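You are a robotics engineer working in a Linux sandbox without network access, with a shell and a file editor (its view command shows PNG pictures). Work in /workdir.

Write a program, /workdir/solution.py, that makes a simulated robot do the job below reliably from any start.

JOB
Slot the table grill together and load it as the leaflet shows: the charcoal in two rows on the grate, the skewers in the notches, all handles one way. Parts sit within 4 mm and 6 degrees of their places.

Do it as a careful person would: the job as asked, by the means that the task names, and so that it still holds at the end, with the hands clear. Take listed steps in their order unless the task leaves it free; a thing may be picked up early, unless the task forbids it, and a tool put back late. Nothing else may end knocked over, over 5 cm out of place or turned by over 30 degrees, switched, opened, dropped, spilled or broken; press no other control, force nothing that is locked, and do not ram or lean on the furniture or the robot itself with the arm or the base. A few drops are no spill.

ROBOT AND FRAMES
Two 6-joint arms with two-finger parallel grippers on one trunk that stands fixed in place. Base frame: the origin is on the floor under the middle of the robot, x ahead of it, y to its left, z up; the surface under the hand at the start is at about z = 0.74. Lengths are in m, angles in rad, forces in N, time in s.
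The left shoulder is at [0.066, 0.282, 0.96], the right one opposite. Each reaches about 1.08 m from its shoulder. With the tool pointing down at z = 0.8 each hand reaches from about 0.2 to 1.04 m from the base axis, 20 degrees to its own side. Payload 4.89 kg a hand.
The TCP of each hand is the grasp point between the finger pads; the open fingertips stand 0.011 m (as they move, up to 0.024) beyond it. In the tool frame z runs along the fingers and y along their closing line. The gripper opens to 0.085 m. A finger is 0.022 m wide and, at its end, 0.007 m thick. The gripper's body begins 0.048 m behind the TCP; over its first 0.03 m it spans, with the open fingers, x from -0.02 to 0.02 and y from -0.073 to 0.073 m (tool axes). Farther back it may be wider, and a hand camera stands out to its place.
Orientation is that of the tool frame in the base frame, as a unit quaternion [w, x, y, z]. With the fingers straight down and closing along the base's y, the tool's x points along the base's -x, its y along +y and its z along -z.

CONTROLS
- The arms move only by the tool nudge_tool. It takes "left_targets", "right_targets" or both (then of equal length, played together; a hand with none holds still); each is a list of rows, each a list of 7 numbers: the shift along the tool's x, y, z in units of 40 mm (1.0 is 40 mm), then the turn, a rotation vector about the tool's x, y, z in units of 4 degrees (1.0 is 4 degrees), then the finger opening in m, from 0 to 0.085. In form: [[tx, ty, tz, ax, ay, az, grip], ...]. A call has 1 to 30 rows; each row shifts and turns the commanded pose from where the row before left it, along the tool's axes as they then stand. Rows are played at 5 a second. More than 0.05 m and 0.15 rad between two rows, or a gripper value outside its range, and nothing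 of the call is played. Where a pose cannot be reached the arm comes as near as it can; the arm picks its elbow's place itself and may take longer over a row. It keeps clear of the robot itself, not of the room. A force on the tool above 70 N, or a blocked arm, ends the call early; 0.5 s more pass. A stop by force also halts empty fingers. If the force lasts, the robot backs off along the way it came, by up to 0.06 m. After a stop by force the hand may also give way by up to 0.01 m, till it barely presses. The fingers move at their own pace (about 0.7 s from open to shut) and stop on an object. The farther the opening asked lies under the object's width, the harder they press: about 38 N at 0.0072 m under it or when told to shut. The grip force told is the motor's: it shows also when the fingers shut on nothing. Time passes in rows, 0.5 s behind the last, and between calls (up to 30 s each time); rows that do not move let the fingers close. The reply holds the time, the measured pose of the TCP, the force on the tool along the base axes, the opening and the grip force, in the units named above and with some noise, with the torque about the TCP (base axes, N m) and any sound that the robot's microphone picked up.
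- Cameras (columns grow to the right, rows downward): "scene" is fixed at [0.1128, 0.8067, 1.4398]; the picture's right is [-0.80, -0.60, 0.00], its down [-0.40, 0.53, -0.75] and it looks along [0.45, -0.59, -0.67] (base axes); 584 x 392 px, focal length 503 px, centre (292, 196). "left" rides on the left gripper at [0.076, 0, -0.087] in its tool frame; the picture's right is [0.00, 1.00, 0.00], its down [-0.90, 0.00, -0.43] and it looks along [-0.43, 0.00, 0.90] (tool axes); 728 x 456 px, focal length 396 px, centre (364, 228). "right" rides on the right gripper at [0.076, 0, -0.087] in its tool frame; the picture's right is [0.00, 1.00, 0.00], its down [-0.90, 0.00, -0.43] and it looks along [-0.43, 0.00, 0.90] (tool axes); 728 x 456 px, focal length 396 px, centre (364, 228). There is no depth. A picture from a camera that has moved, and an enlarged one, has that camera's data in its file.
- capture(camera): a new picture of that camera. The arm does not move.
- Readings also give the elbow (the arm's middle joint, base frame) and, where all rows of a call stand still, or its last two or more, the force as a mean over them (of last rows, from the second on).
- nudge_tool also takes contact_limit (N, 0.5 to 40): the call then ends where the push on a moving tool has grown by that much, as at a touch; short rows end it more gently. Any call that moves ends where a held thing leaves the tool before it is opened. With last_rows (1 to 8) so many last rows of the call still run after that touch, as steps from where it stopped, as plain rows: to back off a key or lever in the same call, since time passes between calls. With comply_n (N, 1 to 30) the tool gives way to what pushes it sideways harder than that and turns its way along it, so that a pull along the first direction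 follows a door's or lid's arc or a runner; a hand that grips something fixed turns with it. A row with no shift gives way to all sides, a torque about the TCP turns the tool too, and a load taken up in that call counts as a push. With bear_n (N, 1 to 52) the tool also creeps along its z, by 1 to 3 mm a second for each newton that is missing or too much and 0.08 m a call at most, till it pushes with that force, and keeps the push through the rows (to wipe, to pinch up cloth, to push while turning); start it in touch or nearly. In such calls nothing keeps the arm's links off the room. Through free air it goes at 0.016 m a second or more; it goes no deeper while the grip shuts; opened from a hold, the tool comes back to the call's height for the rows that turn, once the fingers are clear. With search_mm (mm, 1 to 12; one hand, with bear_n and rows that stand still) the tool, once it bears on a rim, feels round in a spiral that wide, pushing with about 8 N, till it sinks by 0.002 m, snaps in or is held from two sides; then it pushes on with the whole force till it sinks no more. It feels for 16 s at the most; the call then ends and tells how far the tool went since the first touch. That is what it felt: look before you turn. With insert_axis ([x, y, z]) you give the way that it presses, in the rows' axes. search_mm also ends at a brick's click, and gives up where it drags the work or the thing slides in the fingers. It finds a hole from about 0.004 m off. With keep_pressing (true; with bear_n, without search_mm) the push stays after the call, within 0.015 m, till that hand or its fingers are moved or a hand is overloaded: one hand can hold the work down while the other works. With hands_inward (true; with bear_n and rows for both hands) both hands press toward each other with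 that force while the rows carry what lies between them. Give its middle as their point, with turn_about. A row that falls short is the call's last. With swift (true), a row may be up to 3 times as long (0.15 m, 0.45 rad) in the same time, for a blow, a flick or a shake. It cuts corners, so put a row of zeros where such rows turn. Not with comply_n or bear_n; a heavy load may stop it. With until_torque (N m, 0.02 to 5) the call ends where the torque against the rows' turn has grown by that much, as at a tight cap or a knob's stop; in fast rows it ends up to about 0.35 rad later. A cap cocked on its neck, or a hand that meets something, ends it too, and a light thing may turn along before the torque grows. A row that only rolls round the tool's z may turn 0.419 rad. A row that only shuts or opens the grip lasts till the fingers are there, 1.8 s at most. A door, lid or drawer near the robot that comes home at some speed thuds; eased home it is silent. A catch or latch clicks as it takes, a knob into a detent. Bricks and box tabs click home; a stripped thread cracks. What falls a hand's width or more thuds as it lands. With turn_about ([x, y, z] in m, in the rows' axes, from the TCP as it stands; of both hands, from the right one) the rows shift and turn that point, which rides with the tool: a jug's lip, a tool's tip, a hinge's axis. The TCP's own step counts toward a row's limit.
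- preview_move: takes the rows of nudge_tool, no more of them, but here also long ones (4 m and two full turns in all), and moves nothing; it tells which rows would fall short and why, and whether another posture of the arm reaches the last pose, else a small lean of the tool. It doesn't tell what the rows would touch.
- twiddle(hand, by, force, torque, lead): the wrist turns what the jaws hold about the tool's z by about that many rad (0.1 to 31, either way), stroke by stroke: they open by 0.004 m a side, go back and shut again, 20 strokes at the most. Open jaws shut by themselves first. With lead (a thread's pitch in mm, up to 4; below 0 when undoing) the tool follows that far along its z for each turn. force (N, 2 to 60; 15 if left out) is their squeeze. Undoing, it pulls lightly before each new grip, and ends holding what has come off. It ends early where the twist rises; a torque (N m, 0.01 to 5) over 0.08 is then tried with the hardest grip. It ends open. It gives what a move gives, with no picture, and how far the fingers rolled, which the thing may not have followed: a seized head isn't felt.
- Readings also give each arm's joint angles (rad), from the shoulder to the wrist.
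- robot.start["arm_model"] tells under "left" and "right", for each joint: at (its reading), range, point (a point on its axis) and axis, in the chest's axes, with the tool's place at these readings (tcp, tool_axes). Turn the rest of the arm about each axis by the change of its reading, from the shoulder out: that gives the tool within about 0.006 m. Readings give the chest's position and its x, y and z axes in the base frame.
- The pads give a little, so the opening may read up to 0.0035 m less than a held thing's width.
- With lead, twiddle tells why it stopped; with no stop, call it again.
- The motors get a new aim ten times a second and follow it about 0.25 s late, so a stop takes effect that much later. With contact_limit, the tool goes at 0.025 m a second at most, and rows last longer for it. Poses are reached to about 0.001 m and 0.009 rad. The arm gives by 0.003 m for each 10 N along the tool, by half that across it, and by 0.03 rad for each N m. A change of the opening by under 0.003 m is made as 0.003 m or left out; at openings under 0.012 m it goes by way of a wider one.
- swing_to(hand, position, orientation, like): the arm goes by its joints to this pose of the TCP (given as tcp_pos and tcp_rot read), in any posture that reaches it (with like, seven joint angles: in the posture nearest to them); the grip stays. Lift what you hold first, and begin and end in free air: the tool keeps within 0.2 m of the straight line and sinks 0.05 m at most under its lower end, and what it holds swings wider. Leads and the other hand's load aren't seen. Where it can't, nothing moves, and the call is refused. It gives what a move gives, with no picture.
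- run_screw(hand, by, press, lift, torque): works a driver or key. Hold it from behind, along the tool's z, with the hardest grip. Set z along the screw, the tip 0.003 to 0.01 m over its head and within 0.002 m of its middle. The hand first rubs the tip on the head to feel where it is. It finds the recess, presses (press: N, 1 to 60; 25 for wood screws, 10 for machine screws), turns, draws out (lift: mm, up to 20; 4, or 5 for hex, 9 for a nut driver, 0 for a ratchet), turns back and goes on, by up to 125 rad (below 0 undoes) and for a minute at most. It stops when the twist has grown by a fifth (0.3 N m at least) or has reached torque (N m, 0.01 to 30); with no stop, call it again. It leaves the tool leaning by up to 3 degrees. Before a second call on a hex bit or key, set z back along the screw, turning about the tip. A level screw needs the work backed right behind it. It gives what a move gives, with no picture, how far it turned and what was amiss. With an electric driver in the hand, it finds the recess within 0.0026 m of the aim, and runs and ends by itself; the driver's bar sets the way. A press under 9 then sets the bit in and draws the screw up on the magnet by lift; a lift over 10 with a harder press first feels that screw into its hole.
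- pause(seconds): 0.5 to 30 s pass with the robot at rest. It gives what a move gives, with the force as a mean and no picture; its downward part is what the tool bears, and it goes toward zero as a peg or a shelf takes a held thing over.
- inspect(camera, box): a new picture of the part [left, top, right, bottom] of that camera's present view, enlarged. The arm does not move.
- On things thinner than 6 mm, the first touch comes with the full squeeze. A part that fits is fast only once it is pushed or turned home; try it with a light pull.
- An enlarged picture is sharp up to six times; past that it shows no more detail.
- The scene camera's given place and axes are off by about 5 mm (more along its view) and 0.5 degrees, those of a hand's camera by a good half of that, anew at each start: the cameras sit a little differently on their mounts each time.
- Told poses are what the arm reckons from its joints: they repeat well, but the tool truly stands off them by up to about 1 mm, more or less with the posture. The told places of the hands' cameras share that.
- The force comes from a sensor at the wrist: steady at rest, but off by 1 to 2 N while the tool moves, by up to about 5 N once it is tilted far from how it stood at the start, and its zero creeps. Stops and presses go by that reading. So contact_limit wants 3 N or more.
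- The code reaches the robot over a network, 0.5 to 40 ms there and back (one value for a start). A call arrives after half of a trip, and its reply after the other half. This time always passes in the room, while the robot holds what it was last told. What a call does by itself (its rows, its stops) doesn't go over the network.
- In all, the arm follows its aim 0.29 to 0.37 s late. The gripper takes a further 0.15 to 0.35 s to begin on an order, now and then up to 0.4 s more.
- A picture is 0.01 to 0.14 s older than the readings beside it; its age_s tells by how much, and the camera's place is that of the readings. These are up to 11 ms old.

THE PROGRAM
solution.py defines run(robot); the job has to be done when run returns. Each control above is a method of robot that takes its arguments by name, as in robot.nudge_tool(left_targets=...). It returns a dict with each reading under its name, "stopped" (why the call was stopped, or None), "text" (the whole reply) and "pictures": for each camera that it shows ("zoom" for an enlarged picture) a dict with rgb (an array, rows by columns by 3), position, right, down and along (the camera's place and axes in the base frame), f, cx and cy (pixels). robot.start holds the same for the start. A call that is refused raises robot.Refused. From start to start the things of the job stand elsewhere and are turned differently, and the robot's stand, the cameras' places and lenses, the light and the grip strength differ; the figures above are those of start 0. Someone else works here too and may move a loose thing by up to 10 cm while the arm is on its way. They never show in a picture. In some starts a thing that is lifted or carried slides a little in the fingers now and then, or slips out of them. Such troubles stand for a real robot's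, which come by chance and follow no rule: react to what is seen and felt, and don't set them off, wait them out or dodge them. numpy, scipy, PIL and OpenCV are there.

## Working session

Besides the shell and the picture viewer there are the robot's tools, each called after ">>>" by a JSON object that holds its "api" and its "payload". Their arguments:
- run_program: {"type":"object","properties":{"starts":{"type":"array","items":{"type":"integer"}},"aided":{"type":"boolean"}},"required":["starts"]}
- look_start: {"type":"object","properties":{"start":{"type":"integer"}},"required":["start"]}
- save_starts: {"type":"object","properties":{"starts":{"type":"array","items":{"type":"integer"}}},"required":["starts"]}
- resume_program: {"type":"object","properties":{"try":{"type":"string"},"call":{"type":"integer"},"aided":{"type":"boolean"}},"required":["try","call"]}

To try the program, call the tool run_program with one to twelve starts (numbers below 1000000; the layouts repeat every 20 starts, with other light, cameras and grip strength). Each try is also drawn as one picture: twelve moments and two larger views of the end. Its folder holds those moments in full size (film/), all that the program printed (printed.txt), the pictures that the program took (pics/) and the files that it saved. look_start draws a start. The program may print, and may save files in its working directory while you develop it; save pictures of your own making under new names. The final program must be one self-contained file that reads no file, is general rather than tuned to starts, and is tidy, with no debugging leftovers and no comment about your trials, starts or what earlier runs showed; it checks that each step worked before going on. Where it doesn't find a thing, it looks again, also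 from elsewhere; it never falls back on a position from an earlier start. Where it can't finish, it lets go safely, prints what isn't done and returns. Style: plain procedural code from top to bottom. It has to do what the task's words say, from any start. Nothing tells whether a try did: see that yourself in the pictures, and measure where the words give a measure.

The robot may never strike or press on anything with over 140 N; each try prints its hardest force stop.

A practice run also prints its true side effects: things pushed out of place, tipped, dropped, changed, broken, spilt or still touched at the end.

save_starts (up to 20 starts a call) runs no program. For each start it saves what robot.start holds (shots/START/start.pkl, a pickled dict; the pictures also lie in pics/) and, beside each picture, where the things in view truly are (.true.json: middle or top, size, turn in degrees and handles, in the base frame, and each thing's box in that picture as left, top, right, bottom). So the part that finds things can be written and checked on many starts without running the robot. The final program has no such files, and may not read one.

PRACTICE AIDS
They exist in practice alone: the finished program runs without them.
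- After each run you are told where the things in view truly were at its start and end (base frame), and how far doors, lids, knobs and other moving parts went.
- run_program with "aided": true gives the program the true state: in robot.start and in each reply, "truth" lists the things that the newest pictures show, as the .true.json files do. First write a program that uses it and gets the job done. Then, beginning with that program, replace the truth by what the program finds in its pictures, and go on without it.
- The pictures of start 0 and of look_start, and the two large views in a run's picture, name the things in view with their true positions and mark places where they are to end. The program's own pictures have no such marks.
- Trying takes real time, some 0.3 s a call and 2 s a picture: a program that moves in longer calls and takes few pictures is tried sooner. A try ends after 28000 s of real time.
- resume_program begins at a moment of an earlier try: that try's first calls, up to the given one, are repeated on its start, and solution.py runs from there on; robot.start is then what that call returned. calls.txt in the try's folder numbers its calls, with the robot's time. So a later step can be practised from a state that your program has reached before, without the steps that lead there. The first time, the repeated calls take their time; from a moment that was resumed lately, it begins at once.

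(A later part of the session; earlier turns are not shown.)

```bash
cd /workdir && cat src/00_head.py src/10_geometry.py src/20_shapes.py src/30_fitting.py
```

```text
"""Slot the table grill together and load it with charcoal and skewers."""

import itertools
import math

import cv2
import numpy as np
from scipy.optimize import least_squares
from scipy.spatial.transform import Rotation

MM = 0.001
DEG = math.pi / 180


# ---------------------------------------------------------------- poses

def pose(position=(0, 0, 0), turn=(0, 0, 0)):
    """4 x 4 pose from a position and a rotation vector."""
    matrix = np.eye(4)
    matrix[:3, :3] = cv2.Rodrigues(np.array(turn, float))[0]
    matrix[:3, 3] = position
    return matrix


def upright(x, y, z, yaw=0.0):
    return pose((x, y, z), (0, 0, yaw))


def inverse(matrix):
    return np.linalg.inv(matrix)


def carry(matrix, points):
    return np.asarray(points, float) @ matrix[:3, :3].T + matrix[:3, 3]


def shifted(matrix, shift):
    """The pose moved along the base axes."""
    return pose(shift) @ matrix


def turn_of(matrix):
    return Rotation.from_matrix(matrix[:3, :3]).as_rotvec()


def yaw_of(matrix):
    """Heading of a part or of the tool, read from its y axis."""
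    return math.atan2(-matrix[0, 1], matrix[1, 1])


def wrap(angle, period=2 * math.pi):
    return (angle + period / 2) % period - period / 2


def unit(vectors):
    vectors = np.asarray(vectors, float)
    return vectors / (np.linalg.norm(vectors, axis=-1, keepdims=True) + 1e-12)


def gap_between(first, second):
    """Distance and angle between two poses."""
    step = inverse(first) @ second
    return np.linalg.norm(step[:3, 3]), np.linalg.norm(turn_of(step))


def tool_down(x, y, z, yaw=0.0, lean=0.0):
    """Tool pose with the fingers down; a lean tips them toward the heading."""
    return upright(x, y, z, yaw) @ pose(turn=(0, math.pi - lean, 0))


# ---------------------------------------------------------------- shapes
# A shape is a set of edges (for matching with pictures) and of boxes (for hiding and
# touching), written in mm. An edge is: start, end, the normals of its two faces and the
# radius it is rounded with. The flank of a round bar has no faces and a signed radius.

UP, NONE = np.array([0.0, 0.0, 1.0]), np.zeros(3)


def prism_edges(outline, low, high, radius=0.0, corners=True):
    """Edges of an upright prism over an anticlockwise outline."""
    points = np.array([(x, y, 0.0) for x, y in outline])
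    walls = unit(np.cross(np.roll(points, -1, 0) - points, UP))
    edges = []
    for start, end, wall, before in zip(points, np.roll(points, -1, 0), walls, np.roll(walls, 1, 0)):
        for height, face in ((low + radius, -UP), (high - radius, UP)):
            inset = height * UP - radius * wall
            edges.append((start + inset, end + inset, wall, face, radius))
        if corners:
            edges.append((start + low * UP, start + high * UP, wall, before, 0.0))
    return edges


def block_edges(box):
    x0, x1, y0, y1, z0, z1 = box
    return prism_edges([(x0, y0), (x1, y0), (x1, y1), (x0, y1)], z0, z1)


def bar_edges(start, end, radius):
    return [(start, end, NONE, NONE, side * radius) for side in (-1, 1)]


def rounded_outline(half_x, half_y, radius, steps=3):
    outline = []
    for quarter, (sx, sy) in enumerate(((1, 1), (-1, 1), (-1, -1), (1, -1))):
        for angle in (quarter + np.linspace(0, 1, steps + 1)) * math.pi / 2:
            outline.append((sx * (half_x - radius) + radius * math.cos(angle),
                            sy * (half_y - radius) + radius * math.sin(angle)))
    return outline


def swap_axes(edges, order):
    return [tuple(np.asarray(item)[order] for item in edge[:4]) + edge[4:] for edge in edges]


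def make_shape(edges, boxes, dark=False):
    """The shape in m. Its skin is a string of balls (place and radius) along the edges."""
    start, end, face_a, face_b, radius = (np.array(column, float) for column in zip(*edges))
    skin = np.vstack([np.linspace([*first, abs(size)], [*last, abs(size)], 2 + int(np.linalg.norm(last - first) / 6))
                      for first, last, size in zip(start, end, radius)])
    return dict(start=start * MM, end=end * MM, face_a=face_a, face_b=face_b, radius=radius * MM, skin=skin * MM,
                boxes=np.reshape(boxes, (-1, 3, 2)) * MM, dark=dark)


def base_shape():
    edges = prism_edges(rounded_outline(75, 135, 14), 3, 10, radius=2, corners=False)
    boxes = []
    for side in (-1, 1):
        boxes.append((side * 46.25 - 2.25, side * 46.25 + 2.25, -40.5, 40.5, 10, 15))
        boxes += [(-65.7, 65.7, side * 112 + y, side * 112 + y + 4, 10, 26) for y in (-7.7, 3.7)]
        boxes += [(x, x + 7.3, side * 112 - 7.7, side * 112 + 7.7, 10, 22) for x in (-73, 65.7)]
    edges += [edge for box in boxes for edge in block_edges(box) if edge[3][2] > 0]
    return make_shape(edges, boxes + [(-73, 73, -124, 124, 3.5, 9.5), (-64, 64, -133, 133, 3.5, 9.5)], dark=True)


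def plate_shape(half, height, top_cuts, foot_cuts):
    """A standing 3 mm plate. A cut is: place, width, depth, width and depth of its chamfer."""
    def border(cuts, sense):
        line = []
        for place, width, depth, flare, drop in sorted(cuts, reverse=sense < 0):
            flank = [(width / 2 + flare, 0), (width / 2, drop), (width / 2, depth)]
            line += [(place - sense * off, down) for off, down in flank]
            line += [(place + sense * off, down) for off, down in flank[::-1]]
        return [(-sense * half, 0)] + line + [(sense * half, 0)]

    outline = border(foot_cuts, 1) + [(y, height - down) for y, down in border(top_cuts, -1)]
    stops = sorted({-half, half} | {cut[0] + side * cut[1] / 2 for cut in top_cuts + foot_cuts for side in (-1, 1)})
    boxes = []
    for y0, y1 in zip(stops, stops[1:]):
        low, high = (sum(cut[2] for cut in cuts if y0 < cut[0] < y1) for cuts in (foot_cuts, top_cuts))
        boxes.append((-1.5, 1.5, y0, y1, low, height - (high or 4)))
    return make_shape(swap_axes(prism_edges(outline, -1.5, 1.5), [2, 0, 1]), boxes)


def pan_shape():
    rim = [(x, y, 19) for x, y in rounded_outline(41.4, 98.9, 5, 1)]
    edges = [edge for start, end in zip(rim, rim[1:] + rim[:1]) for edge in bar_edges(start, end, 1)]
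    walls = [(x, x + 2, -95, 95, 1, 17.5) for x in (-42.4, 40.4)] + [(-37, 37, y, y + 2, 1, 17.5) for y in (-99.9, 97.9)]
    return make_shape(edges, walls + [(-40, 40, -97, 97, 0, 3)])


def grate_shape():
    bars = [(x - 3, x + 3, -90.5, 90.5, 19, 22) for x in np.linspace(-33, 33, 8)]
    ends = [(-36, 36, y, y + 3, 0, 46) for y in (-93.5, 90.5)]
    edges = [edge for bar in bars for edge in block_edges(bar) if edge[0][1] != edge[1][1]]
    return make_shape(edges + [edge for end in ends for edge in block_edges(end)], bars + ends, dark=True)


def cube_shape():
    box = (-12, 12, -12, 12, 0.6, 24.7)
    return make_shape(block_edges(box), [box], dark=True)


def skewer_shape():
    """Along x, from the handle to the point, with the middle of the meat at the origin."""
    bars = [(-124, -79, 6.8), (-75, -41, 1.8), (-27, 27, 11.5), (41, 66, 1.8)]
    edges = [edge for x0, x1, radius in bars for edge in bar_edges((x0, 0, 0), (x1, 0, 0), radius)]
    edges += [((30.5 * end, -4, 0), (30.5 * end, 4, 0), NONE, NONE, 7.8 * end) for end in (-1, 1)]
    ring = [(6.8 * math.cos(angle), 6.8 * math.sin(angle)) for angle in np.arange(8) * math.pi / 4]
    edges += swap_axes(prism_edges(ring, -126.5, -76.5, radius=1, corners=False), [2, 0, 1])
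    boxes = [(-125, -78, -4.5, 4.5, -4.5, 4.5), (-77, 78, -1.4, 1.4, -1.4, 1.4), (-34, 34, -8, 8, -8, 8)]
    return make_shape(edges, boxes)


def fingertip(opening):
    """How far the fingertips stand beyond the TCP."""
    return min(24.0, math.sqrt(57.06 ** 2 - (opening / MM / 2 - 5) ** 2) - 32.4) * MM


def gripper_shape(opening):
    """The boxes of the gripper's body and fingers, in the tool frame."""
    half, tip = opening / MM / 2, fingertip(opening) / MM
    links = ((11, half, half + 7, 36, 0), (11, half + 1, half + 14, 42, 5), (15, half + 1, half + 20, 46, 30),
             (20, 12, half + 26, 66, 42), (20, 12, max(half + 32, 62), 100, 56))
    boxes = [(-width, width, *sorted((side * inner, side * outer)), tip - high, tip - low)
             for width, inner, outer, high, low in links for side in (-1, 1)]
    return dict(boxes=np.reshape(boxes + [(-38, 38, -45, 45, -140, -55)], (-1, 3, 2)) * MM)


CAMERA_BOX = np.array([[(50, 100), (-25, 25), (-125, -70)]]) * MM
SHAPES = {
    "base": base_shape(),
    "end plate": plate_shape(65, 85, [(y, 4, 35, 3, 3.5) for y in (-50, 50)], []),
    "ash pan": pan_shape(),
    "grate": grate_shape(),
    "cube": cube_shape(),
    "side plate": plate_shape(130, 75, [(y, 5.6, 12, 4, 5) for y in range(-90, 91, 36)],
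                              [(y, 4, 30, 4, 5) for y in (-112, 112)]),
    "skewer": skewer_shape(),
}


# ---------------------------------------------------------------- matching shapes with pictures

EDGE_CONTRAST = 0.035
HEADINGS = 8
RECENT = []


def project(picture, points, camera=None):
    """Pixel places of points given in the base frame."""
    seen = carry(inverse(picture["camera"] if camera is None else camera), points)
    return seen[..., :2] / np.maximum(seen[..., 2:], 0.01) * picture["f"] + picture["centre"]


def back_project(picture, pixels, height):
    """The points at this height that the pixels look at."""
    flat = (np.asarray(pixels, float) - picture["centre"]) / picture["f"]
    rays = np.concatenate([flat, np.ones_like(flat[..., :1])], -1) @ picture["camera"][:3, :3].T
    eye = picture["camera"][:3, 3]
    return eye + rays * (height - eye[2]) / np.minimum(rays[..., 2:], -0.05)


def hidden(points, eye, bodies):
    """Which points one of the bodies (pairs of shape and pose) hides from the eye."""
    covered = np.zeros(len(points), bool)
    for shape, place in bodies:
        local = carry(inverse(place), points)
        ray = carry(inverse(place), eye) - local + 1e-9
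        limits = shape["boxes"] + np.array([0.3, -0.3]) * MM
        hits = np.sort((limits[None] - local[:, None, :, None]) / ray[:, None, :, None], -1)
        covered |= (np.maximum(hits[..., 0].max(-1), 0) < np.minimum(hits[..., 1].min(-1), 1)).any(1)
    return covered


def visible_edges(picture, shape, place, bodies=(), camera=None):
    """Samples of the edges in view: points in the part's frame, outward normals in the picture, weights."""
    camera = picture["camera"] if camera is None else camera
    start, end = shape["start"], shape["end"]
    ends = project(picture, carry(place, np.stack([start, end])), camera)
    pixels = np.linalg.norm(ends[1] - ends[0], axis=1)
    counts = np.where(pixels > 3, np.ceil(np.sqrt(np.minimum(pixels, 900)) * np.minimum(1, pixels / 10)), 0).astype(int)
    edge = np.repeat(np.arange(len(counts)), counts)
    share = (np.arange(len(edge)) - (np.cumsum(counts) - counts)[edge] + 1) / (counts[edge] + 1)
    tangent = unit(end - start)[edge]
    points = start[edge] + (end - start)[edge] * share[:, None]
    face_a, face_b, radius = shape["face_a"][edge], shape["face_b"][edge], shape["radius"][edge]

    view = unit(carry(inverse(place), camera[:3, 3]) - points)
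    outward = unit(np.cross(tangent, view))
    flank = ~face_a.any(1)
    outward *= np.where(flank, np.sign(radius), np.sign(((face_a + face_b) * outward).sum(1)))[:, None]
    points = points + outward * abs(radius)[:, None]
    facing_a, facing_b = (face_a * view).sum(1) > 0, (face_b * view).sum(1) > 0
    contour = flank | (facing_a != facing_b)
    keep = contour | (facing_a & facing_b & (radius == 0))

    spots = project(picture, carry(place, points), camera)
    along = unit(project(picture, carry(place, points + tangent * 1e-4), camera) - spots)
    normals = along[:, ::-1] * (-1, 1)
    normals *= np.sign(((project(picture, carry(place, points + outward * 1e-4), camera) - spots) * normals).sum(1))[:, None]
    keep &= ((spots > 4) & (spots < np.array(picture["rgb"].shape[1::-1]) - 5)).all(1)
    keep[keep] = ~hidden(carry(place, points[keep]), camera[:3, 3], [(shape, place), *bodies])
    return dict(points=points[keep], normals=normals[keep], contour=contour[keep],
                weights=np.where(contour, 1.0, 0.5)[keep])


def derived(picture):
    """The store of images made from a picture. Only the last few pictures keep theirs."""
    if "derived" not in picture:
        picture["derived"] = {}
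        RECENT.append(picture)
        if len(RECENT) > 3:
            del RECENT.pop(0)["derived"]
    return picture["derived"]


def edge_maps(picture, reach):
    """For each heading of an edge, how well each pixel has such an edge within reach."""
    maps = derived(picture).setdefault("edges", {})
    if 0 not in maps:
        # On a logarithmic scale, contrast does not hang on the light.
        smooth = cv2.GaussianBlur(np.log(picture["rgb"].astype(np.float32) + 25), (0, 0), 0.9)
        gx, gy = cv2.Sobel(smooth, -1, 1, 0, scale=0.125), cv2.Sobel(smooth, -1, 0, 1, scale=0.125)
        mean = np.full((1, 3), 1 / 3, np.float32)
        xx, yy, xy = (cv2.transform(product, mean) for product in (gx * gx, gy * gy, gx * gy))
        power = xx + yy + 1e-9
        strength = power / (power + EDGE_CONTRAST ** 2)
        maps[0] = [np.uint8(255 * strength * np.maximum(((xx - yy) * math.cos(angle) + 2 * xy * math.sin(angle))
                                                        / power, 0) ** 2)
                   for angle in np.arange(HEADINGS) * 2 * math.pi / HEADINGS]
    if reach not in maps:
        disc = cv2.getStructuringElement(cv2.MORPH_ELLIPSE, (reach + 1 | 1,) * 2)
        maps[reach] = np.stack([cv2.blur(cv2.dilate(layer, disc), (reach + 1 | 1,) * 2) for layer in maps[0]])
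    return maps[reach]


def moved_poses(frame, steps):
    """The poses that steps (shift and rotation vector, in the frame's axes) lead to from a frame."""
    moves = np.tile(np.eye(4), (len(steps), 1, 1))
    moves[:, :3, :3] = Rotation.from_rotvec(steps[:, 3:]).as_matrix()
    moves[:, :3, 3] = steps[:, :3]
    return frame @ moves


def edge_scorer(picture, shape, guess, pivot, bodies):
    """Two functions of steps from the guess: where the shape's edges then lie, and how well they meet the picture's."""
    samples = visible_edges(picture, shape, guess, [*bodies, picture["gripper"]])
    if len(samples["points"]) < 6:
        return None
    chosen = np.random.default_rng(0).permutation(len(samples["points"]))[:200]
    points = np.c_[carry(inverse(pivot), carry(guess, samples["points"][chosen])), np.ones(len(chosen))]
    weights = (samples["weights"][chosen] / samples["weights"][chosen].sum() / 255).astype(np.float32)
    heading = np.arctan2(samples["normals"][chosen, 1], samples["normals"][chosen, 0])
    layer = np.round(heading / math.pi * HEADINGS).astype(np.int32) % HEADINGS
    lens = np.array([[picture["f"], 0, picture["centre"][0] + 0.5, 0], [0, picture["f"], picture["centre"][1] + 0.5, 0],
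                     [0, 0, 1, 0]]) @ inverse(picture["camera"])
    rows, columns = picture["rgb"].shape[:2]

    def spots(steps):
        seen = (lens @ moved_poses(pivot, steps)).astype(np.float32) @ points.T.astype(np.float32)
        return seen[:, :2] / np.maximum(seen[:, 2:], 0.01)

    def score(steps, reach):
        maps, scores = edge_maps(picture, reach), []
        for first in range(0, len(steps), 500):
            at = spots(steps[first:first + 500])
            column, row = at[:, 0].clip(0, columns - 1).astype(np.int32), at[:, 1].clip(0, rows - 1).astype(np.int32)
            scores.append(maps.take((layer * rows + row) * columns + column) @ weights)
        return np.concatenate(scores)

    return spots, score


def rough_poses(pictures, shape, guess, spread, pivot, bodies, count):
    """The steps from the guess, within the spread, at which the shape's edges meet the pictures' best."""
    scorers = list(filter(None, (edge_scorer(picture, shape, guess, pivot, bodies) for picture in pictures)))
    if not scorers:
        return []
    probe = np.concatenate([spots(np.vstack([np.zeros(6), np.eye(6) * 1e-3])) for spots, _ in scorers], 2)
    pixel = 1e-3 / np.maximum(np.linalg.norm(probe[1:] - probe[0], axis=1).mean(1), 1e-3)
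    random = np.random.default_rng(1)
    reach = next((r for r in (2, 4, 8) if np.maximum(spread / pixel / r * 2, 1).prod() < 8000), 16)
    amount = int(np.clip(2 * np.maximum(spread / pixel / reach * 2, 1).prod(), 500, 20000))
    steps = np.vstack([np.zeros(6), random.uniform(-1, 1, (amount, 6)) * spread])
    while True:
        order = steps[np.argsort(-sum(score(steps, reach) for _, score in scorers))[:300]]
        leaders = []
        while len(order) and len(leaders) < 4 * count + 8:
            leaders.append(order[0])
            order = order[(abs(order - order[0]) / pixel).max(1) > max(reach, 2)]
        if reach == 1:
            return leaders[:count]
        steps = np.repeat(leaders, 100, 0)
        jitter = random.normal(size=steps.shape) * np.minimum(pixel * reach * 0.6, spread / 2)
        steps = np.vstack([leaders, (steps + jitter).clip(-spread, spread)])
        reach //= 2


def nearest_edges(picture, spots, normals, reach, dark):
    """Offsets along the normals to the picture's edges, and their strengths. Dark marks dark-inside edges."""
    offsets = np.arange(-reach - 3, reach + 3.1, 0.5)
    along = normals[:, ::-1] * (-1, 1)
    profile = 0
    for shift in (-1.5, 0, 1.5):
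        at = (spots[:, None] + offsets[:, None] * normals[:, None] + shift * along[:, None]).astype(np.float32)
        profile = profile + cv2.remap(picture["rgb"], at, None, cv2.INTER_CUBIC,
                                      borderMode=cv2.BORDER_REPLICATE).astype(np.float32) / 3
    profile = cv2.GaussianBlur(profile, (7, 1), 1.2)
    slope = np.gradient(profile, 0.5, axis=1)
    steep = np.sqrt((slope ** 2).mean(2))
    contrast = np.sqrt(((slope / (profile + 25)) ** 2).mean(2))
    strength = contrast ** 2 / (contrast ** 2 + EDGE_CONTRAST ** 2)
    strength[dark[:, None] & (slope.sum(2) < 0)] *= 0.5
    peak = (steep >= np.roll(steep, 1, 1)) & (steep > np.roll(steep, -1, 1)) & (abs(offsets) <= reach)
    merit = peak * strength * np.exp(-(offsets / reach) ** 2)
    best, row = merit.argmax(1).clip(1, len(offsets) - 2), np.arange(len(spots))
    before, top, after = (steep[row, best + k] for k in (-1, 0, 1))
    offset = offsets[best] + (0.25 * (before - after) / np.minimum(before - 2 * top + after, -1e-6)).clip(-0.25, 0.25)
    return offset, strength[row, best] * (merit[row, best] > 0)


def fit_edges(scenes_of, values, prior, reaches=(3, 2, 2)):
    """Adjust values until the shapes lie on the pictures' edges; gives the values and the share that matches.

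    scenes_of(values) lists picture, camera pose, shape, pose and hiding bodies; prior is the values' spread.
    """
    values, free, share = np.array(values, float), np.flatnonzero(prior), 0.0
    for reach in reaches:
        marks, weights, total = [], [], []
        for picture, camera, shape, place, bodies in scenes_of(values):
            samples = visible_edges(picture, shape, place, bodies, camera)
            spots, normals = project(picture, carry(place, samples["points"]), camera), samples["normals"]
            offset, strength = (nearest_edges(picture, spots, normals, reach, samples["contour"] & shape["dark"])
                                if len(spots) else (np.zeros(0), np.zeros(0)))
            marks.append((samples["points"], spots + offset[:, None] * normals, normals))
            weights.append(samples["weights"] * strength)
            total.append(samples["weights"])
        weights, total = np.concatenate(weights), np.concatenate(total)
        if len(total) < 6:
            return values, 0.0

        def misses(trial):
            return np.concatenate([((project(picture, carry(place, points), camera) - goal) * normals).sum(1)
                                   for (picture, camera, _, place, _), (points, goal, normals)
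                                   in zip(scenes_of(trial), marks)])

        miss = misses(values)
        slopes = np.stack([(misses(values + 1e-5 * np.eye(len(values))[k]) - miss) / 1e-5 for k in free], 1)
        for _ in range(4):
            trust = weights / (1 + (miss / (0.4 * reach)) ** 2) ** 2
            step = -np.linalg.solve(slopes.T @ (slopes * trust[:, None]) + np.diag(prior[free] ** -2),
                                    slopes.T @ (trust * miss) + values[free] / prior[free] ** 2)
            values[free] += step
            miss = miss + slopes @ step
        share = (weights * np.exp(-miss ** 2 / 2)).sum() / total.sum()
    return values, share


def match(pictures, shape, guess, spread, bodies=(), pivot=None, count=3):
    """The best pose of a shape near a guess, and the share of its edges that the pictures bear out.

    The spread (mm and degrees) bounds the shifts along and the turns about the axes of the pivot frame.
    """
    pivot = guess if pivot is None else pivot
    spread = np.array(spread) * ([MM] * 3 + [DEG] * 3)
    offset = inverse(pivot) @ guess

    def place_of(step):
        return pivot @ pose(step[:3], step[3:]) @ offset

    def scenes_of(step):
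        return [(view, view["camera"], shape, place_of(step), [*bodies, view["gripper"]]) for view in pictures]

    best = guess, 0.0
    for step in rough_poses(pictures, shape, guess, spread, pivot, bodies, count):
        step, share = fit_edges(scenes_of, step, spread / 2)
        if share > best[1]:
            best = place_of(step), share
    return best
```

```bash
cd /workdir && cat src/40_finding.py src/50_moving.py src/60_looking.py
```

```text
# ---------------------------------------------------------------- spotting parts in a picture

TABLE = 0.74
CELL = 2 * MM
GRID = np.stack(np.meshgrid(np.arange(0.2, 1.1, CELL), np.arange(-0.8, 0.8, CELL), indexing="ij"), -1)

# How a part is spotted (mm and degrees). core: half sizes and height of a patch on it; colour and width: that
# patch's colour and its least and greatest half width; foot: the height of the part's frame over the table;
# trust: the rating that counts as found; spread, near, placed: how far it is sought round a rough guess, round a
# sighting and round its place on the grill.
LOOKS = {
    "base": dict(core=(60, 90, 10), colour="dark", width=(50, 90), foot=0, trust=0.4, spread=(40, 60, 0, 0, 0, 12)),
    "end plate": dict(core=(0, 40, 70), colour="green", width=(5, 70), foot=11.5, trust=0.55,
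                      spread=(45, 25, 1, 0, 4, 15), near=(12, 12, 3, 3, 6, 5), placed=(6, 8, 9, 8, 4, 3)),
    "ash pan": dict(core=(28, 85, 4), colour="plain", foot=8, trust=0.55,
                    spread=(50, 50, 1, 0, 0, 25), near=(12, 12, 2, 1, 2, 5), placed=(8, 8, 4, 3, 4, 4)),
    "grate": dict(core=(33, 80, 22), colour="dark", width=(20, 50), foot=6, trust=0.45,
                  spread=(25, 40, 3, 0, 0, 12), near=(12, 12, 4, 3, 3, 5), placed=(8, 8, 6, 4, 6, 5)),
    "cube": dict(core=(7.5, 7.5, 23), colour="dark", width=(8, 30), foot=2, trust=0.66,
                 spread=(12, 12, 4, 0, 0, 45), near=(12, 12, 4, 0, 0, 15), placed=(8, 8, 1, 0, 0, 18)),
    "side plate": dict(core=(0, 130, 70), colour=None, foot=11.5, trust=0.58,
                       spread=(17, 20, 1, 0, 4, 4), near=(12, 12, 3, 2, 6, 4), placed=(4, 8, 14, 6, 2, 2)),
    "skewer": dict(core=(28, 4, 4), colour="red", width=(6, 20), foot=16, trust=0.45,
                   spread=(15, 6, 7, 0, 5, 8), near=(12, 12, 6, 0, 6, 6), placed=(8, 8, 8, 0, 6, 5)),
}


def colour_mask(picture, colour):
    """The pixels of this colour (None for any) in the part of the picture above the fingers."""
    masks = derived(picture).setdefault("masks", {})
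    if not masks:
        red, green, blue = np.moveaxis(cv2.GaussianBlur(picture["rgb"], (0, 0), 1.5) + 10.0, 2, 0)
        warm, yellow = np.log(red / green), np.log(green / blue)
        fingers = int(project(picture, carry(picture["gripper"][1], (0.011, 0, 0.024)))[1]) - 6
        masks[None] = np.indices(red.shape)[0] < fingers
        masks["dark"] = (red < 0.6 * np.percentile(red[:fingers], 75)) & (warm < 0.24) & (yellow - warm < 0.17)
        masks["green"] = (yellow - warm > 0.16) & (yellow - 1.5 * warm > 0.11)
        masks["plain"] = cv2.morphologyEx(np.log(red + 15), cv2.MORPH_GRADIENT, np.ones((5, 5))) < 0.12
        masks["red"] = (warm > 0.33) & (warm - yellow > 0.2)
    return np.uint8(masks[colour] & masks[None])


def core_share(picture, kind, place, colour):
    """How much of a part's core is in view and has this colour."""
    half_x, half_y, height = LOOKS[kind]["core"]
    core = np.array(list(itertools.product(np.linspace(-half_x, half_x, 8), np.linspace(-half_y, half_y, 8), [height])))
    spots = project(picture, carry(place, core * MM)).astype(np.float32)
    return min(1.0, cv2.remap(colour_mask(picture, colour), spots[None], None, cv2.INTER_NEAREST).mean() / 0.9)


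def patches(picture, look):
    """Middles and headings of the patches that have a part's colour and width, seen from above."""
    cells = np.concatenate([GRID, np.full_like(GRID[..., :1], TABLE + (look["foot"] + look["core"][2] - 4) * MM)], -1)
    top = cv2.remap(colour_mask(picture, look["colour"]), project(picture, cells).astype(np.float32), None,
                    cv2.INTER_NEAREST)
    top = cv2.morphologyEx(top, cv2.MORPH_CLOSE, np.ones((3, 3)))
    least, most = np.array(look["width"]) * MM / CELL
    too_wide = cv2.distanceTransform(top, cv2.DIST_L2, 5) > most
    if too_wide.any():
        top[cv2.distanceTransform(np.uint8(~too_wide), cv2.DIST_L2, 5) < most + 2] = 0
    depth = cv2.distanceTransform(top, cv2.DIST_L2, 5)
    count, labels = cv2.connectedComponents(np.uint8(depth > least / 2))
    found = []
    for label in range(1, count):
        points, room = GRID[labels == label], depth[labels == label]
        while len(room) and room.max() >= least:
            middle = peak = points[room.argmax()]
            for _ in range(3):
                near = np.linalg.norm(points - middle, axis=1) < (1.5 * max(look["core"][:2]) + 8) * MM
                middle = points[near].mean(0)
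            (xx, xy), (_, yy) = (points[near] - middle).T @ (points[near] - middle)
            found.append((middle, 0.5 * math.atan2(2 * xy, xx - yy)))
            left = ~near & (np.linalg.norm(points - peak, axis=1) > least * CELL)
            points, room = points[left], room[left]
    return found


def guesses_by_colour(picture, kind):
    look = LOOKS[kind]
    return [upright(*middle, TABLE + look["foot"] * MM, yaw) for middle, heading in patches(picture, look)
            for yaw in ((heading, heading + math.pi) if kind == "skewer" else (wrap(heading + math.pi / 2, math.pi),))]


def guesses_round(centre, kind, reach_x, reach_y):
    """Guesses that cover the surroundings of a pose, out to the reaches (mm)."""
    look = LOOKS[kind]
    lines = [np.arange(-(reach // (2 * step)), reach // (2 * step) + 1) * 2 * step * MM
             for reach, step in zip((reach_x + look["spread"][0], reach_y + look["spread"][1]), look["spread"])]
    level = upright(*centre[:2, 3], TABLE + look["foot"] * MM, yaw_of(centre))
    return [level @ pose((x, y, 0)) for x, y in itertools.product(*lines)]


def spot(picture, kind, guesses):
    """The parts of a kind that the picture shows near the guesses: dicts of kind, pose and rating."""
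    found = []
    for guess in guesses:
        if core_share(picture, kind, guess, None) > 0.6:
            place, share = match([picture], SHAPES[kind], guess, LOOKS[kind]["spread"])
            found.append(dict(kind=kind, pose=place, rating=share * core_share(picture, kind, place, LOOKS[kind]["colour"])))
    return [part for part in found if part["rating"] > LOOKS[kind]["trust"]]


def clash(first, second):
    """Whether two sightings of a kind are too near each other to be two things."""
    apart = abs(carry(inverse(first["pose"]), second["pose"][:3, 3])[:2]) / MM
    return (apart < np.array(LOOKS[first["kind"]]["core"][:2]) * 1.5 + (8, 8)).all()


def best_apart(parts):
    """The sightings, best first, without the weaker of any two that clash."""
    kept = []
    for part in sorted(parts, key=lambda part: -part["rating"]):
        if not any(other["kind"] == part["kind"] and clash(other, part) for other in kept):
            kept.append(part)
    return kept


# ---------------------------------------------------------------- moving the arms
# The job is a dict: robot; reading (the last reply); opening and mount (camera correction) of each hand; hand (the
# one at work); base (its pose); leads (loose parts seen); placed (kinds and places); held (the part in the hand).

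SIDES = {"left": 1, "right": -1}
PARKED = {hand: tool_down(0.40, 0.52 * side, 1.06) for hand, side in SIDES.items()}
CRUISE = 0.96
WIDE = 0.085
REACH = 0.80


def tool_of(job, hand=None):
    hand = hand or job["hand"]
    tool = pose(job["reading"][hand + "_tcp_pos"])
    tool[:3, :3] = Rotation.from_quat(np.roll(job["reading"][hand + "_tcp_rot"], -1)).as_matrix()
    return tool


def arm_plane(hand, tool):
    """Heading of the plane that the arm bends in, and how far the arm is stretched."""
    x, y, z = carry(tool, (0, 0, -0.242)) - (0.06, 0.42 * SIDES[hand], 0.96)
    radius = math.sqrt(max(x * x + y * y - 0.134 ** 2, 0.01))
    return math.atan2(y, x) + SIDES[hand] * math.atan2(0.134, radius), math.hypot(radius - 0.1, z)


def reachable(hand, tool):
    heading, stretch = arm_plane(hand, tool)
    return stretch < REACH and abs(wrap(yaw_of(tool) - heading)) < 2.9 and SIDES[hand] * tool[1, 3] > -0.25


def leaned_in(hand, tool, point=None):
    """The tool pose, leaned toward the shoulder about a point (or the TCP) till the arm reaches it."""
    point = tool[:3, 3] if point is None else np.asarray(point)
    heading = arm_plane(hand, tool)[0]
    for lean in np.arange(0, 36, 3) * DEG:
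        leaned = pose(point, (lean * math.sin(heading), -lean * math.cos(heading), 0)) @ pose(-point) @ tool
        if arm_plane(hand, leaned)[1] < REACH:
            break
    return leaned


def rows_between(hand, start, goal, step):
    """Rows along a straight line; the wrist turns the way round that keeps it within its range."""
    first, last = (arm_plane(hand, tool)[0] for tool in (start, goal))
    spin = last + wrap(yaw_of(goal) - last) - first - wrap(yaw_of(start) - first)
    tilt = turn_of(inverse(upright(0, 0, 0, spin) @ start) @ goal)
    spin, tilt = spin * (abs(spin) > 0.2 * DEG), tilt * (np.linalg.norm(tilt) > 0.25 * DEG)
    shift = (goal - start)[:3, 3]
    count = math.ceil(max(np.linalg.norm(shift) / step, (abs(spin) + np.linalg.norm(tilt)) / min(0.12, 8 * step), 1))
    rows, here = [], start
    for share in np.arange(1, count + 1) / count:
        there = upright(0, 0, 0, spin * share) @ start @ pose(turn=tilt * share)
        there[:3, 3] = start[:3, 3] + np.round(shift * share, 4)
        row = inverse(here) @ there
        rows.append([*(row[:3, 3] / 0.04).tolist(), *(turn_of(row) / (4 * DEG)).tolist()])
        here = there
    return rows, here


def move(job, goals, opening=None, step=0.035, rest=1, **options):
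    """Take the working hand through the poses; tells whether nothing stopped it."""
    hand, rows, here = job["hand"], [], tool_of(job)
    if opening is not None:
        job["opening"][hand] = opening
    for goal in goals:
        more, here = rows_between(hand, here, goal, step)
        rows += more
    rows = [row + [job["opening"][hand]] for row in rows + [[0.0] * 6] * rest]
    for first in range(0, len(rows), 30):
        job["reading"] = job["robot"].nudge_tool(**{hand + "_targets": rows[first:first + 30]}, **options)
        if job["reading"]["stopped"]:
            return False
    return True


def set_opening(job, opening):
    move(job, [], opening, rest=3)


def travel(job, goal, opening=None):
    """Go to a pose, high over everything if it is not near; tells whether the hand got there."""
    for _ in range(3):
        here, way = tool_of(job), []
        if np.linalg.norm((goal - here)[:2, 3]) > 0.02 or gap_between(here, goal)[1] > 20 * DEG:
            way = [leaned_in(job["hand"], shifted(end, (0, 0, CRUISE - end[2, 3])))
                   for end in (here, goal) if end[2, 3] < CRUISE - 0.005]
        free = move(job, way + [goal], opening, rest=2)
        distance, angle = gap_between(tool_of(job), goal)
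        if distance < 0.004 and angle < 2 * DEG:
            return True
        if not free:
            return False
    return False


def park(job):
    if not (travel(job, PARKED[job["hand"]], WIDE) or travel(job, PARKED[job["hand"]])):
        raise RuntimeError(f"the {job['hand']} arm does not get out of the way")


def take_hand(job, hand):
    """Make this the working hand; the other is parked first."""
    if hand != job["hand"]:
        park(job)
        job["hand"] = hand


# ---------------------------------------------------------------- looking round

COUNTS = {"end plate": 2, "ash pan": 1, "grate": 1, "cube": 8, "side plate": 2, "skewer": 6}
TURNS = {"end plate": 2, "ash pan": 2, "grate": 2, "cube": 4, "side plate": 2, "skewer": 1}
MIDDLES = {"base": (0, 0, 13), "end plate": (0, 0, 42.5), "ash pan": (0, 0, 10), "grate": (0, 0, 23),
           "cube": (0, 0, 12.5), "side plate": (0, 0, 37.5), "skewer": (-24, 0, 0)}


def middle_of(kind, place):
    """The frame in the middle of a part."""
    return place @ pose(np.array(MIDDLES[kind]) * MM)


def misfit(kind, place, goal):
    """How far a part is from its goal, as a share of what is allowed."""
    turns = TURNS[kind]
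    goal = goal @ upright(0, 0, 0, (yaw_of(place) - yaw_of(goal)) - wrap(yaw_of(place) - yaw_of(goal), 2 * math.pi / turns))
    distance, angle = gap_between(middle_of(kind, place), middle_of(kind, goal))
    return max(distance / 0.004, angle / (6 * DEG))


def take_picture(job):
    hand = job["hand"]
    shot = job["robot"].capture(camera=hand)["pictures"][hand]
    told = pose(shot["position"])
    told[:3, :3] = Rotation.from_matrix(np.stack([shot["right"], shot["down"], shot["along"]], 1)).as_matrix()
    return dict(rgb=np.ascontiguousarray(shot["rgb"], np.uint8), f=shot["f"], camera=told @ job["mount"][hand],
                centre=np.array([shot["cx"], shot["cy"]]) - 0.5,
                gripper=(gripper_shape(job["reading"][hand + "_width"]), tool_of(job)))


def look_from(job, tool, point):
    """A picture from this tool pose, leaned about the point looked at where the arm needs it."""
    travel(job, leaned_in(job["hand"], tool, point), WIDE)
    return take_picture(job)


def hand_for(job, point):
    """The working hand, unless the point lies well on the other one's side."""
    if SIDES[job["hand"]] * point[1] > -0.15:
        return job["hand"]
    return "left" if point[1] > 0 else "right"


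def grill_bodies(job):
    return [(SHAPES["base"], job["base"])] + [(SHAPES[kind], job["base"] @ place) for kind, place in job["placed"].values()]


def likely_leads(job, kind):
    """The best sightings of a kind, no more than are still loose."""
    loose = COUNTS[kind] - sum(other == kind for other, _ in job["placed"].values())
    return [lead for lead in job["leads"] if lead["kind"] == kind][:loose]


def bodies_besides(job, part):
    """Everything known to be there, except this part."""
    return grill_bodies(job) + [(SHAPES[kind], lead["pose"]) for kind in COUNTS for lead in likely_leads(job, kind)
                                if kind != part["kind"] or not clash(lead, part)]


def over_grill(job, point, margin=0.0):
    return (abs(carry(inverse(job["base"]), point)[:2]) < np.array([0.075, 0.135]) + margin).all()


def forget(job, part):
    job["leads"] = [lead for lead in job["leads"] if lead["kind"] != part["kind"] or not clash(lead, part)]


def note_parts(job, picture, kind, centre=None):
    """Add the loose parts of a kind that the picture shows: by their colour, and round a centre."""
    guesses = guesses_by_colour(picture, kind) if "width" in LOOKS[kind] else []
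    if centre is not None and kind in ("end plate", "side plate"):
        guesses += guesses_round(centre, kind, 130, 0)
    elif centre is not None and kind == "ash pan":
        guesses += guesses_round(centre, kind, 200, 100)
    found = spot(picture, kind, [guess for guess in guesses if not over_grill(job, guess[:3, 3], -0.01)])
    job["leads"] = best_apart(job["leads"] + [part for part in found if not over_grill(job, part["pose"][:3, 3])])


def survey(job, hand, shift=0.0):
    """Pictures of this hand's half of the table."""
    take_hand(job, hand)
    ahead = np.array([0.40, 0.52, 0.64, 0.76]) + shift
    spots = [(x, SIDES[hand] * 0.42) for x in ahead] + [(x, SIDES[hand] * (0.12 - shift)) for x in ahead[::-1]]
    return [look_from(job, tool_down(x, y, 1.06), (x, y, TABLE)) for x, y in spots]


def find_base(job):
    """Survey the table till the base is seen; gives the pictures."""
    for shift in (0.0, -0.06):
        pictures = [picture for hand in ("right", "left") for picture in survey(job, hand, shift)]
        found = best_apart([part for view in pictures for part in spot(view, "base", guesses_by_colour(view, "base"))])
        if found:
            job["base"] = found[0]["pose"]
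            return pictures
    raise RuntimeError("the grill base is nowhere to be seen")


def note_survey(job, pictures, kinds):
    """Add what the pictures show. The steel parts are sought round the rack that holds the green plates."""
    for coloured in (True, False):
        for picture, kind in itertools.product(pictures, kinds):
            if coloured == ("width" in LOOKS[kind]):
                note_parts(job, picture, kind, None if coloured else job["rack"])
        if job["rack"] is None and likely_leads(job, "end plate"):
            job["rack"] = likely_leads(job, "end plate")[0]["pose"]


def calibrate(job, hand):
    """Find how the hand's camera truly sits, and where the base is, from views of the bare base."""
    take_hand(job, hand)
    shape, guess, views = SHAPES["base"], job["base"], []
    for x, y, z, yaw in ((0, -60, 140, 90), (0, -35, 280, 90), (10, 0, 220, 0), (0, 35, 280, -90), (0, 60, 140, -90)):
        picture = look_from(job, guess @ tool_down(x * MM, y * MM, z * MM, yaw * DEG), guess[:3, 3])
        place, share = match([picture], shape, guess, (15, 15, 7, 1, 1, 3))
        if share > LOOKS["base"]["trust"]:
            views.append((picture, place))
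    prior = np.array([3 * MM] * 3 + [0.4 * DEG] * 3 + [20 * MM, 20 * MM, 4 * DEG])
    corners = np.array(list(itertools.product((-75, 75), (-135, 135), (10, 26)))) * MM

    def scenes_of(values):
        return [(picture, picture["camera"] @ pose(values[:3], values[3:6]), shape,
                 guess @ upright(*values[6:8], 0, values[8]), [picture["gripper"]]) for picture, _ in views]

    def misses(values):
        return np.concatenate([(project(picture, carry(place, corners), camera) - project(picture, carry(seen, corners))).ravel()
                               for (picture, camera, _, place, _), (_, seen) in zip(scenes_of(values), views)] + [values / prior])

    if len(views) < 3:
        return False
    values = least_squares(misses, np.zeros(9), loss="soft_l1", x_scale=prior).x
    values, share = fit_edges(scenes_of, values, prior, (4, 3, 2, 2))
    if share < LOOKS["base"]["trust"]:
        return False
    job["mount"][hand] = job["mount"][hand] @ pose(values[:3], values[3:6])
    job["base"] = scenes_of(values)[0][3]
    return True


def track_base(job, pictures, extra=(), least=0.0):
    """Follow the base, should it have shifted by the least distance or more. Extra bodies may hide it, too."""
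    for spread, trust in (((3, 3, 0, 0, 0, 1), 0.45), ((30, 30, 0, 0, 0, 10), 0.52), ((110, 110, 0, 0, 0, 30), 0.58)):
        place, share = match(pictures, SHAPES["base"], job["base"], spread, grill_bodies(job)[1:] + list(extra))
        if share > trust:
            if gap_between(place, job["base"])[0] >= least:
                job["base"] = place
            return


def sight(job, pictures, kind, guess, spread):
    """The part that the pictures show within the spread round a guess: a dict of kind, pose and rating."""
    bodies = bodies_besides(job, dict(kind=kind, pose=guess))
    place, rating = match(pictures, SHAPES[kind], guess, spread, bodies, middle_of(kind, guess))
    if kind == "skewer" or not over_grill(job, middle_of(kind, place)[:3, 3]):
        rating *= max(core_share(picture, kind, place, LOOKS[kind]["colour"]) for picture in pictures)
    elif kind == "cube":
        # Everything on the grill is dark; a cube's top is plain where the grate is striped.
        rating = (rating + np.mean([core_share(picture, kind, place, "plain") for picture in pictures])) / 2
    part = dict(kind=kind, pose=place, rating=rating, pictures=pictures)
    if any(other == kind and misfit(kind, place, job["base"] @ spot) < 1 for other, spot in job["placed"].values()):
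        part["rating"] = 0.0
    return part


def views_of(job, lead):
    """Pictures of a lead from above. A skewer is seen twice, lying across the picture with both ends in view."""
    point = middle_of(lead["kind"], lead["pose"])[:3, 3]
    take_hand(job, hand_for(job, point))
    if lead["kind"] != "skewer":
        return [look_from(job, tool_down(point[0] - 0.015, point[1], point[2] + 0.21), point)]
    across = upright(*lead["pose"][:3, 3], wrap(yaw_of(lead["pose"]) + math.pi / 2, math.pi))
    return [look_from(job, across @ tool_down(ahead, 0, 0.19), point) for ahead in (-0.05, 0.05)]


def look_at(job, lead):
    """Look at a lead and renew the leads of its kind; gives the part if it is still there."""
    kind, pictures = lead["kind"], views_of(job, lead)
    forget(job, lead)
    guesses = [lead["pose"] @ upright(0, 0, 0, yaw) for yaw in ((0, math.pi) if kind == "skewer" else (0,))]
    part = max((sight(job, pictures, kind, guess, LOOKS[kind]["near"]) for guess in guesses), key=lambda part: part["rating"])
    if kind == "cube":
        job["leads"] = [other for other in job["leads"] if other["kind"] != kind or over_grill(job, other["pose"][:3, 3])
                        or core_share(pictures[0], kind, other["pose"], None) < 1]
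    found = part["rating"] > LOOKS[kind]["trust"]
    for picture in pictures:
        note_parts(job, picture, kind, None if found else lead["pose"])
    if not found:
        return None
    forget(job, part)
    job["leads"] = best_apart(job["leads"] + [part])
    return part


def search(job, kind, thorough):
    """Look for parts of a kind: round the place where one was last seen, or all over the table."""
    last = job["last seen"].get(kind)
    if thorough or last is None:
        hands = (job["hand"], "left" if job["hand"] == "right" else "right")
        note_survey(job, [picture for hand in hands for picture in survey(job, hand, 0.06 - 0.06 * thorough)], [kind])
        return
    x, y = last[:2, 3]
    take_hand(job, hand_for(job, (x, y)))
    for ahead in (-0.09, 0.03, 0.11):
        spot_x = float(np.clip(x + ahead, 0.3, job["base"][0, 3] + 0.12))
        note_parts(job, look_from(job, tool_down(spot_x, y, 1.02), (spot_x, y, TABLE)), kind, last)
```

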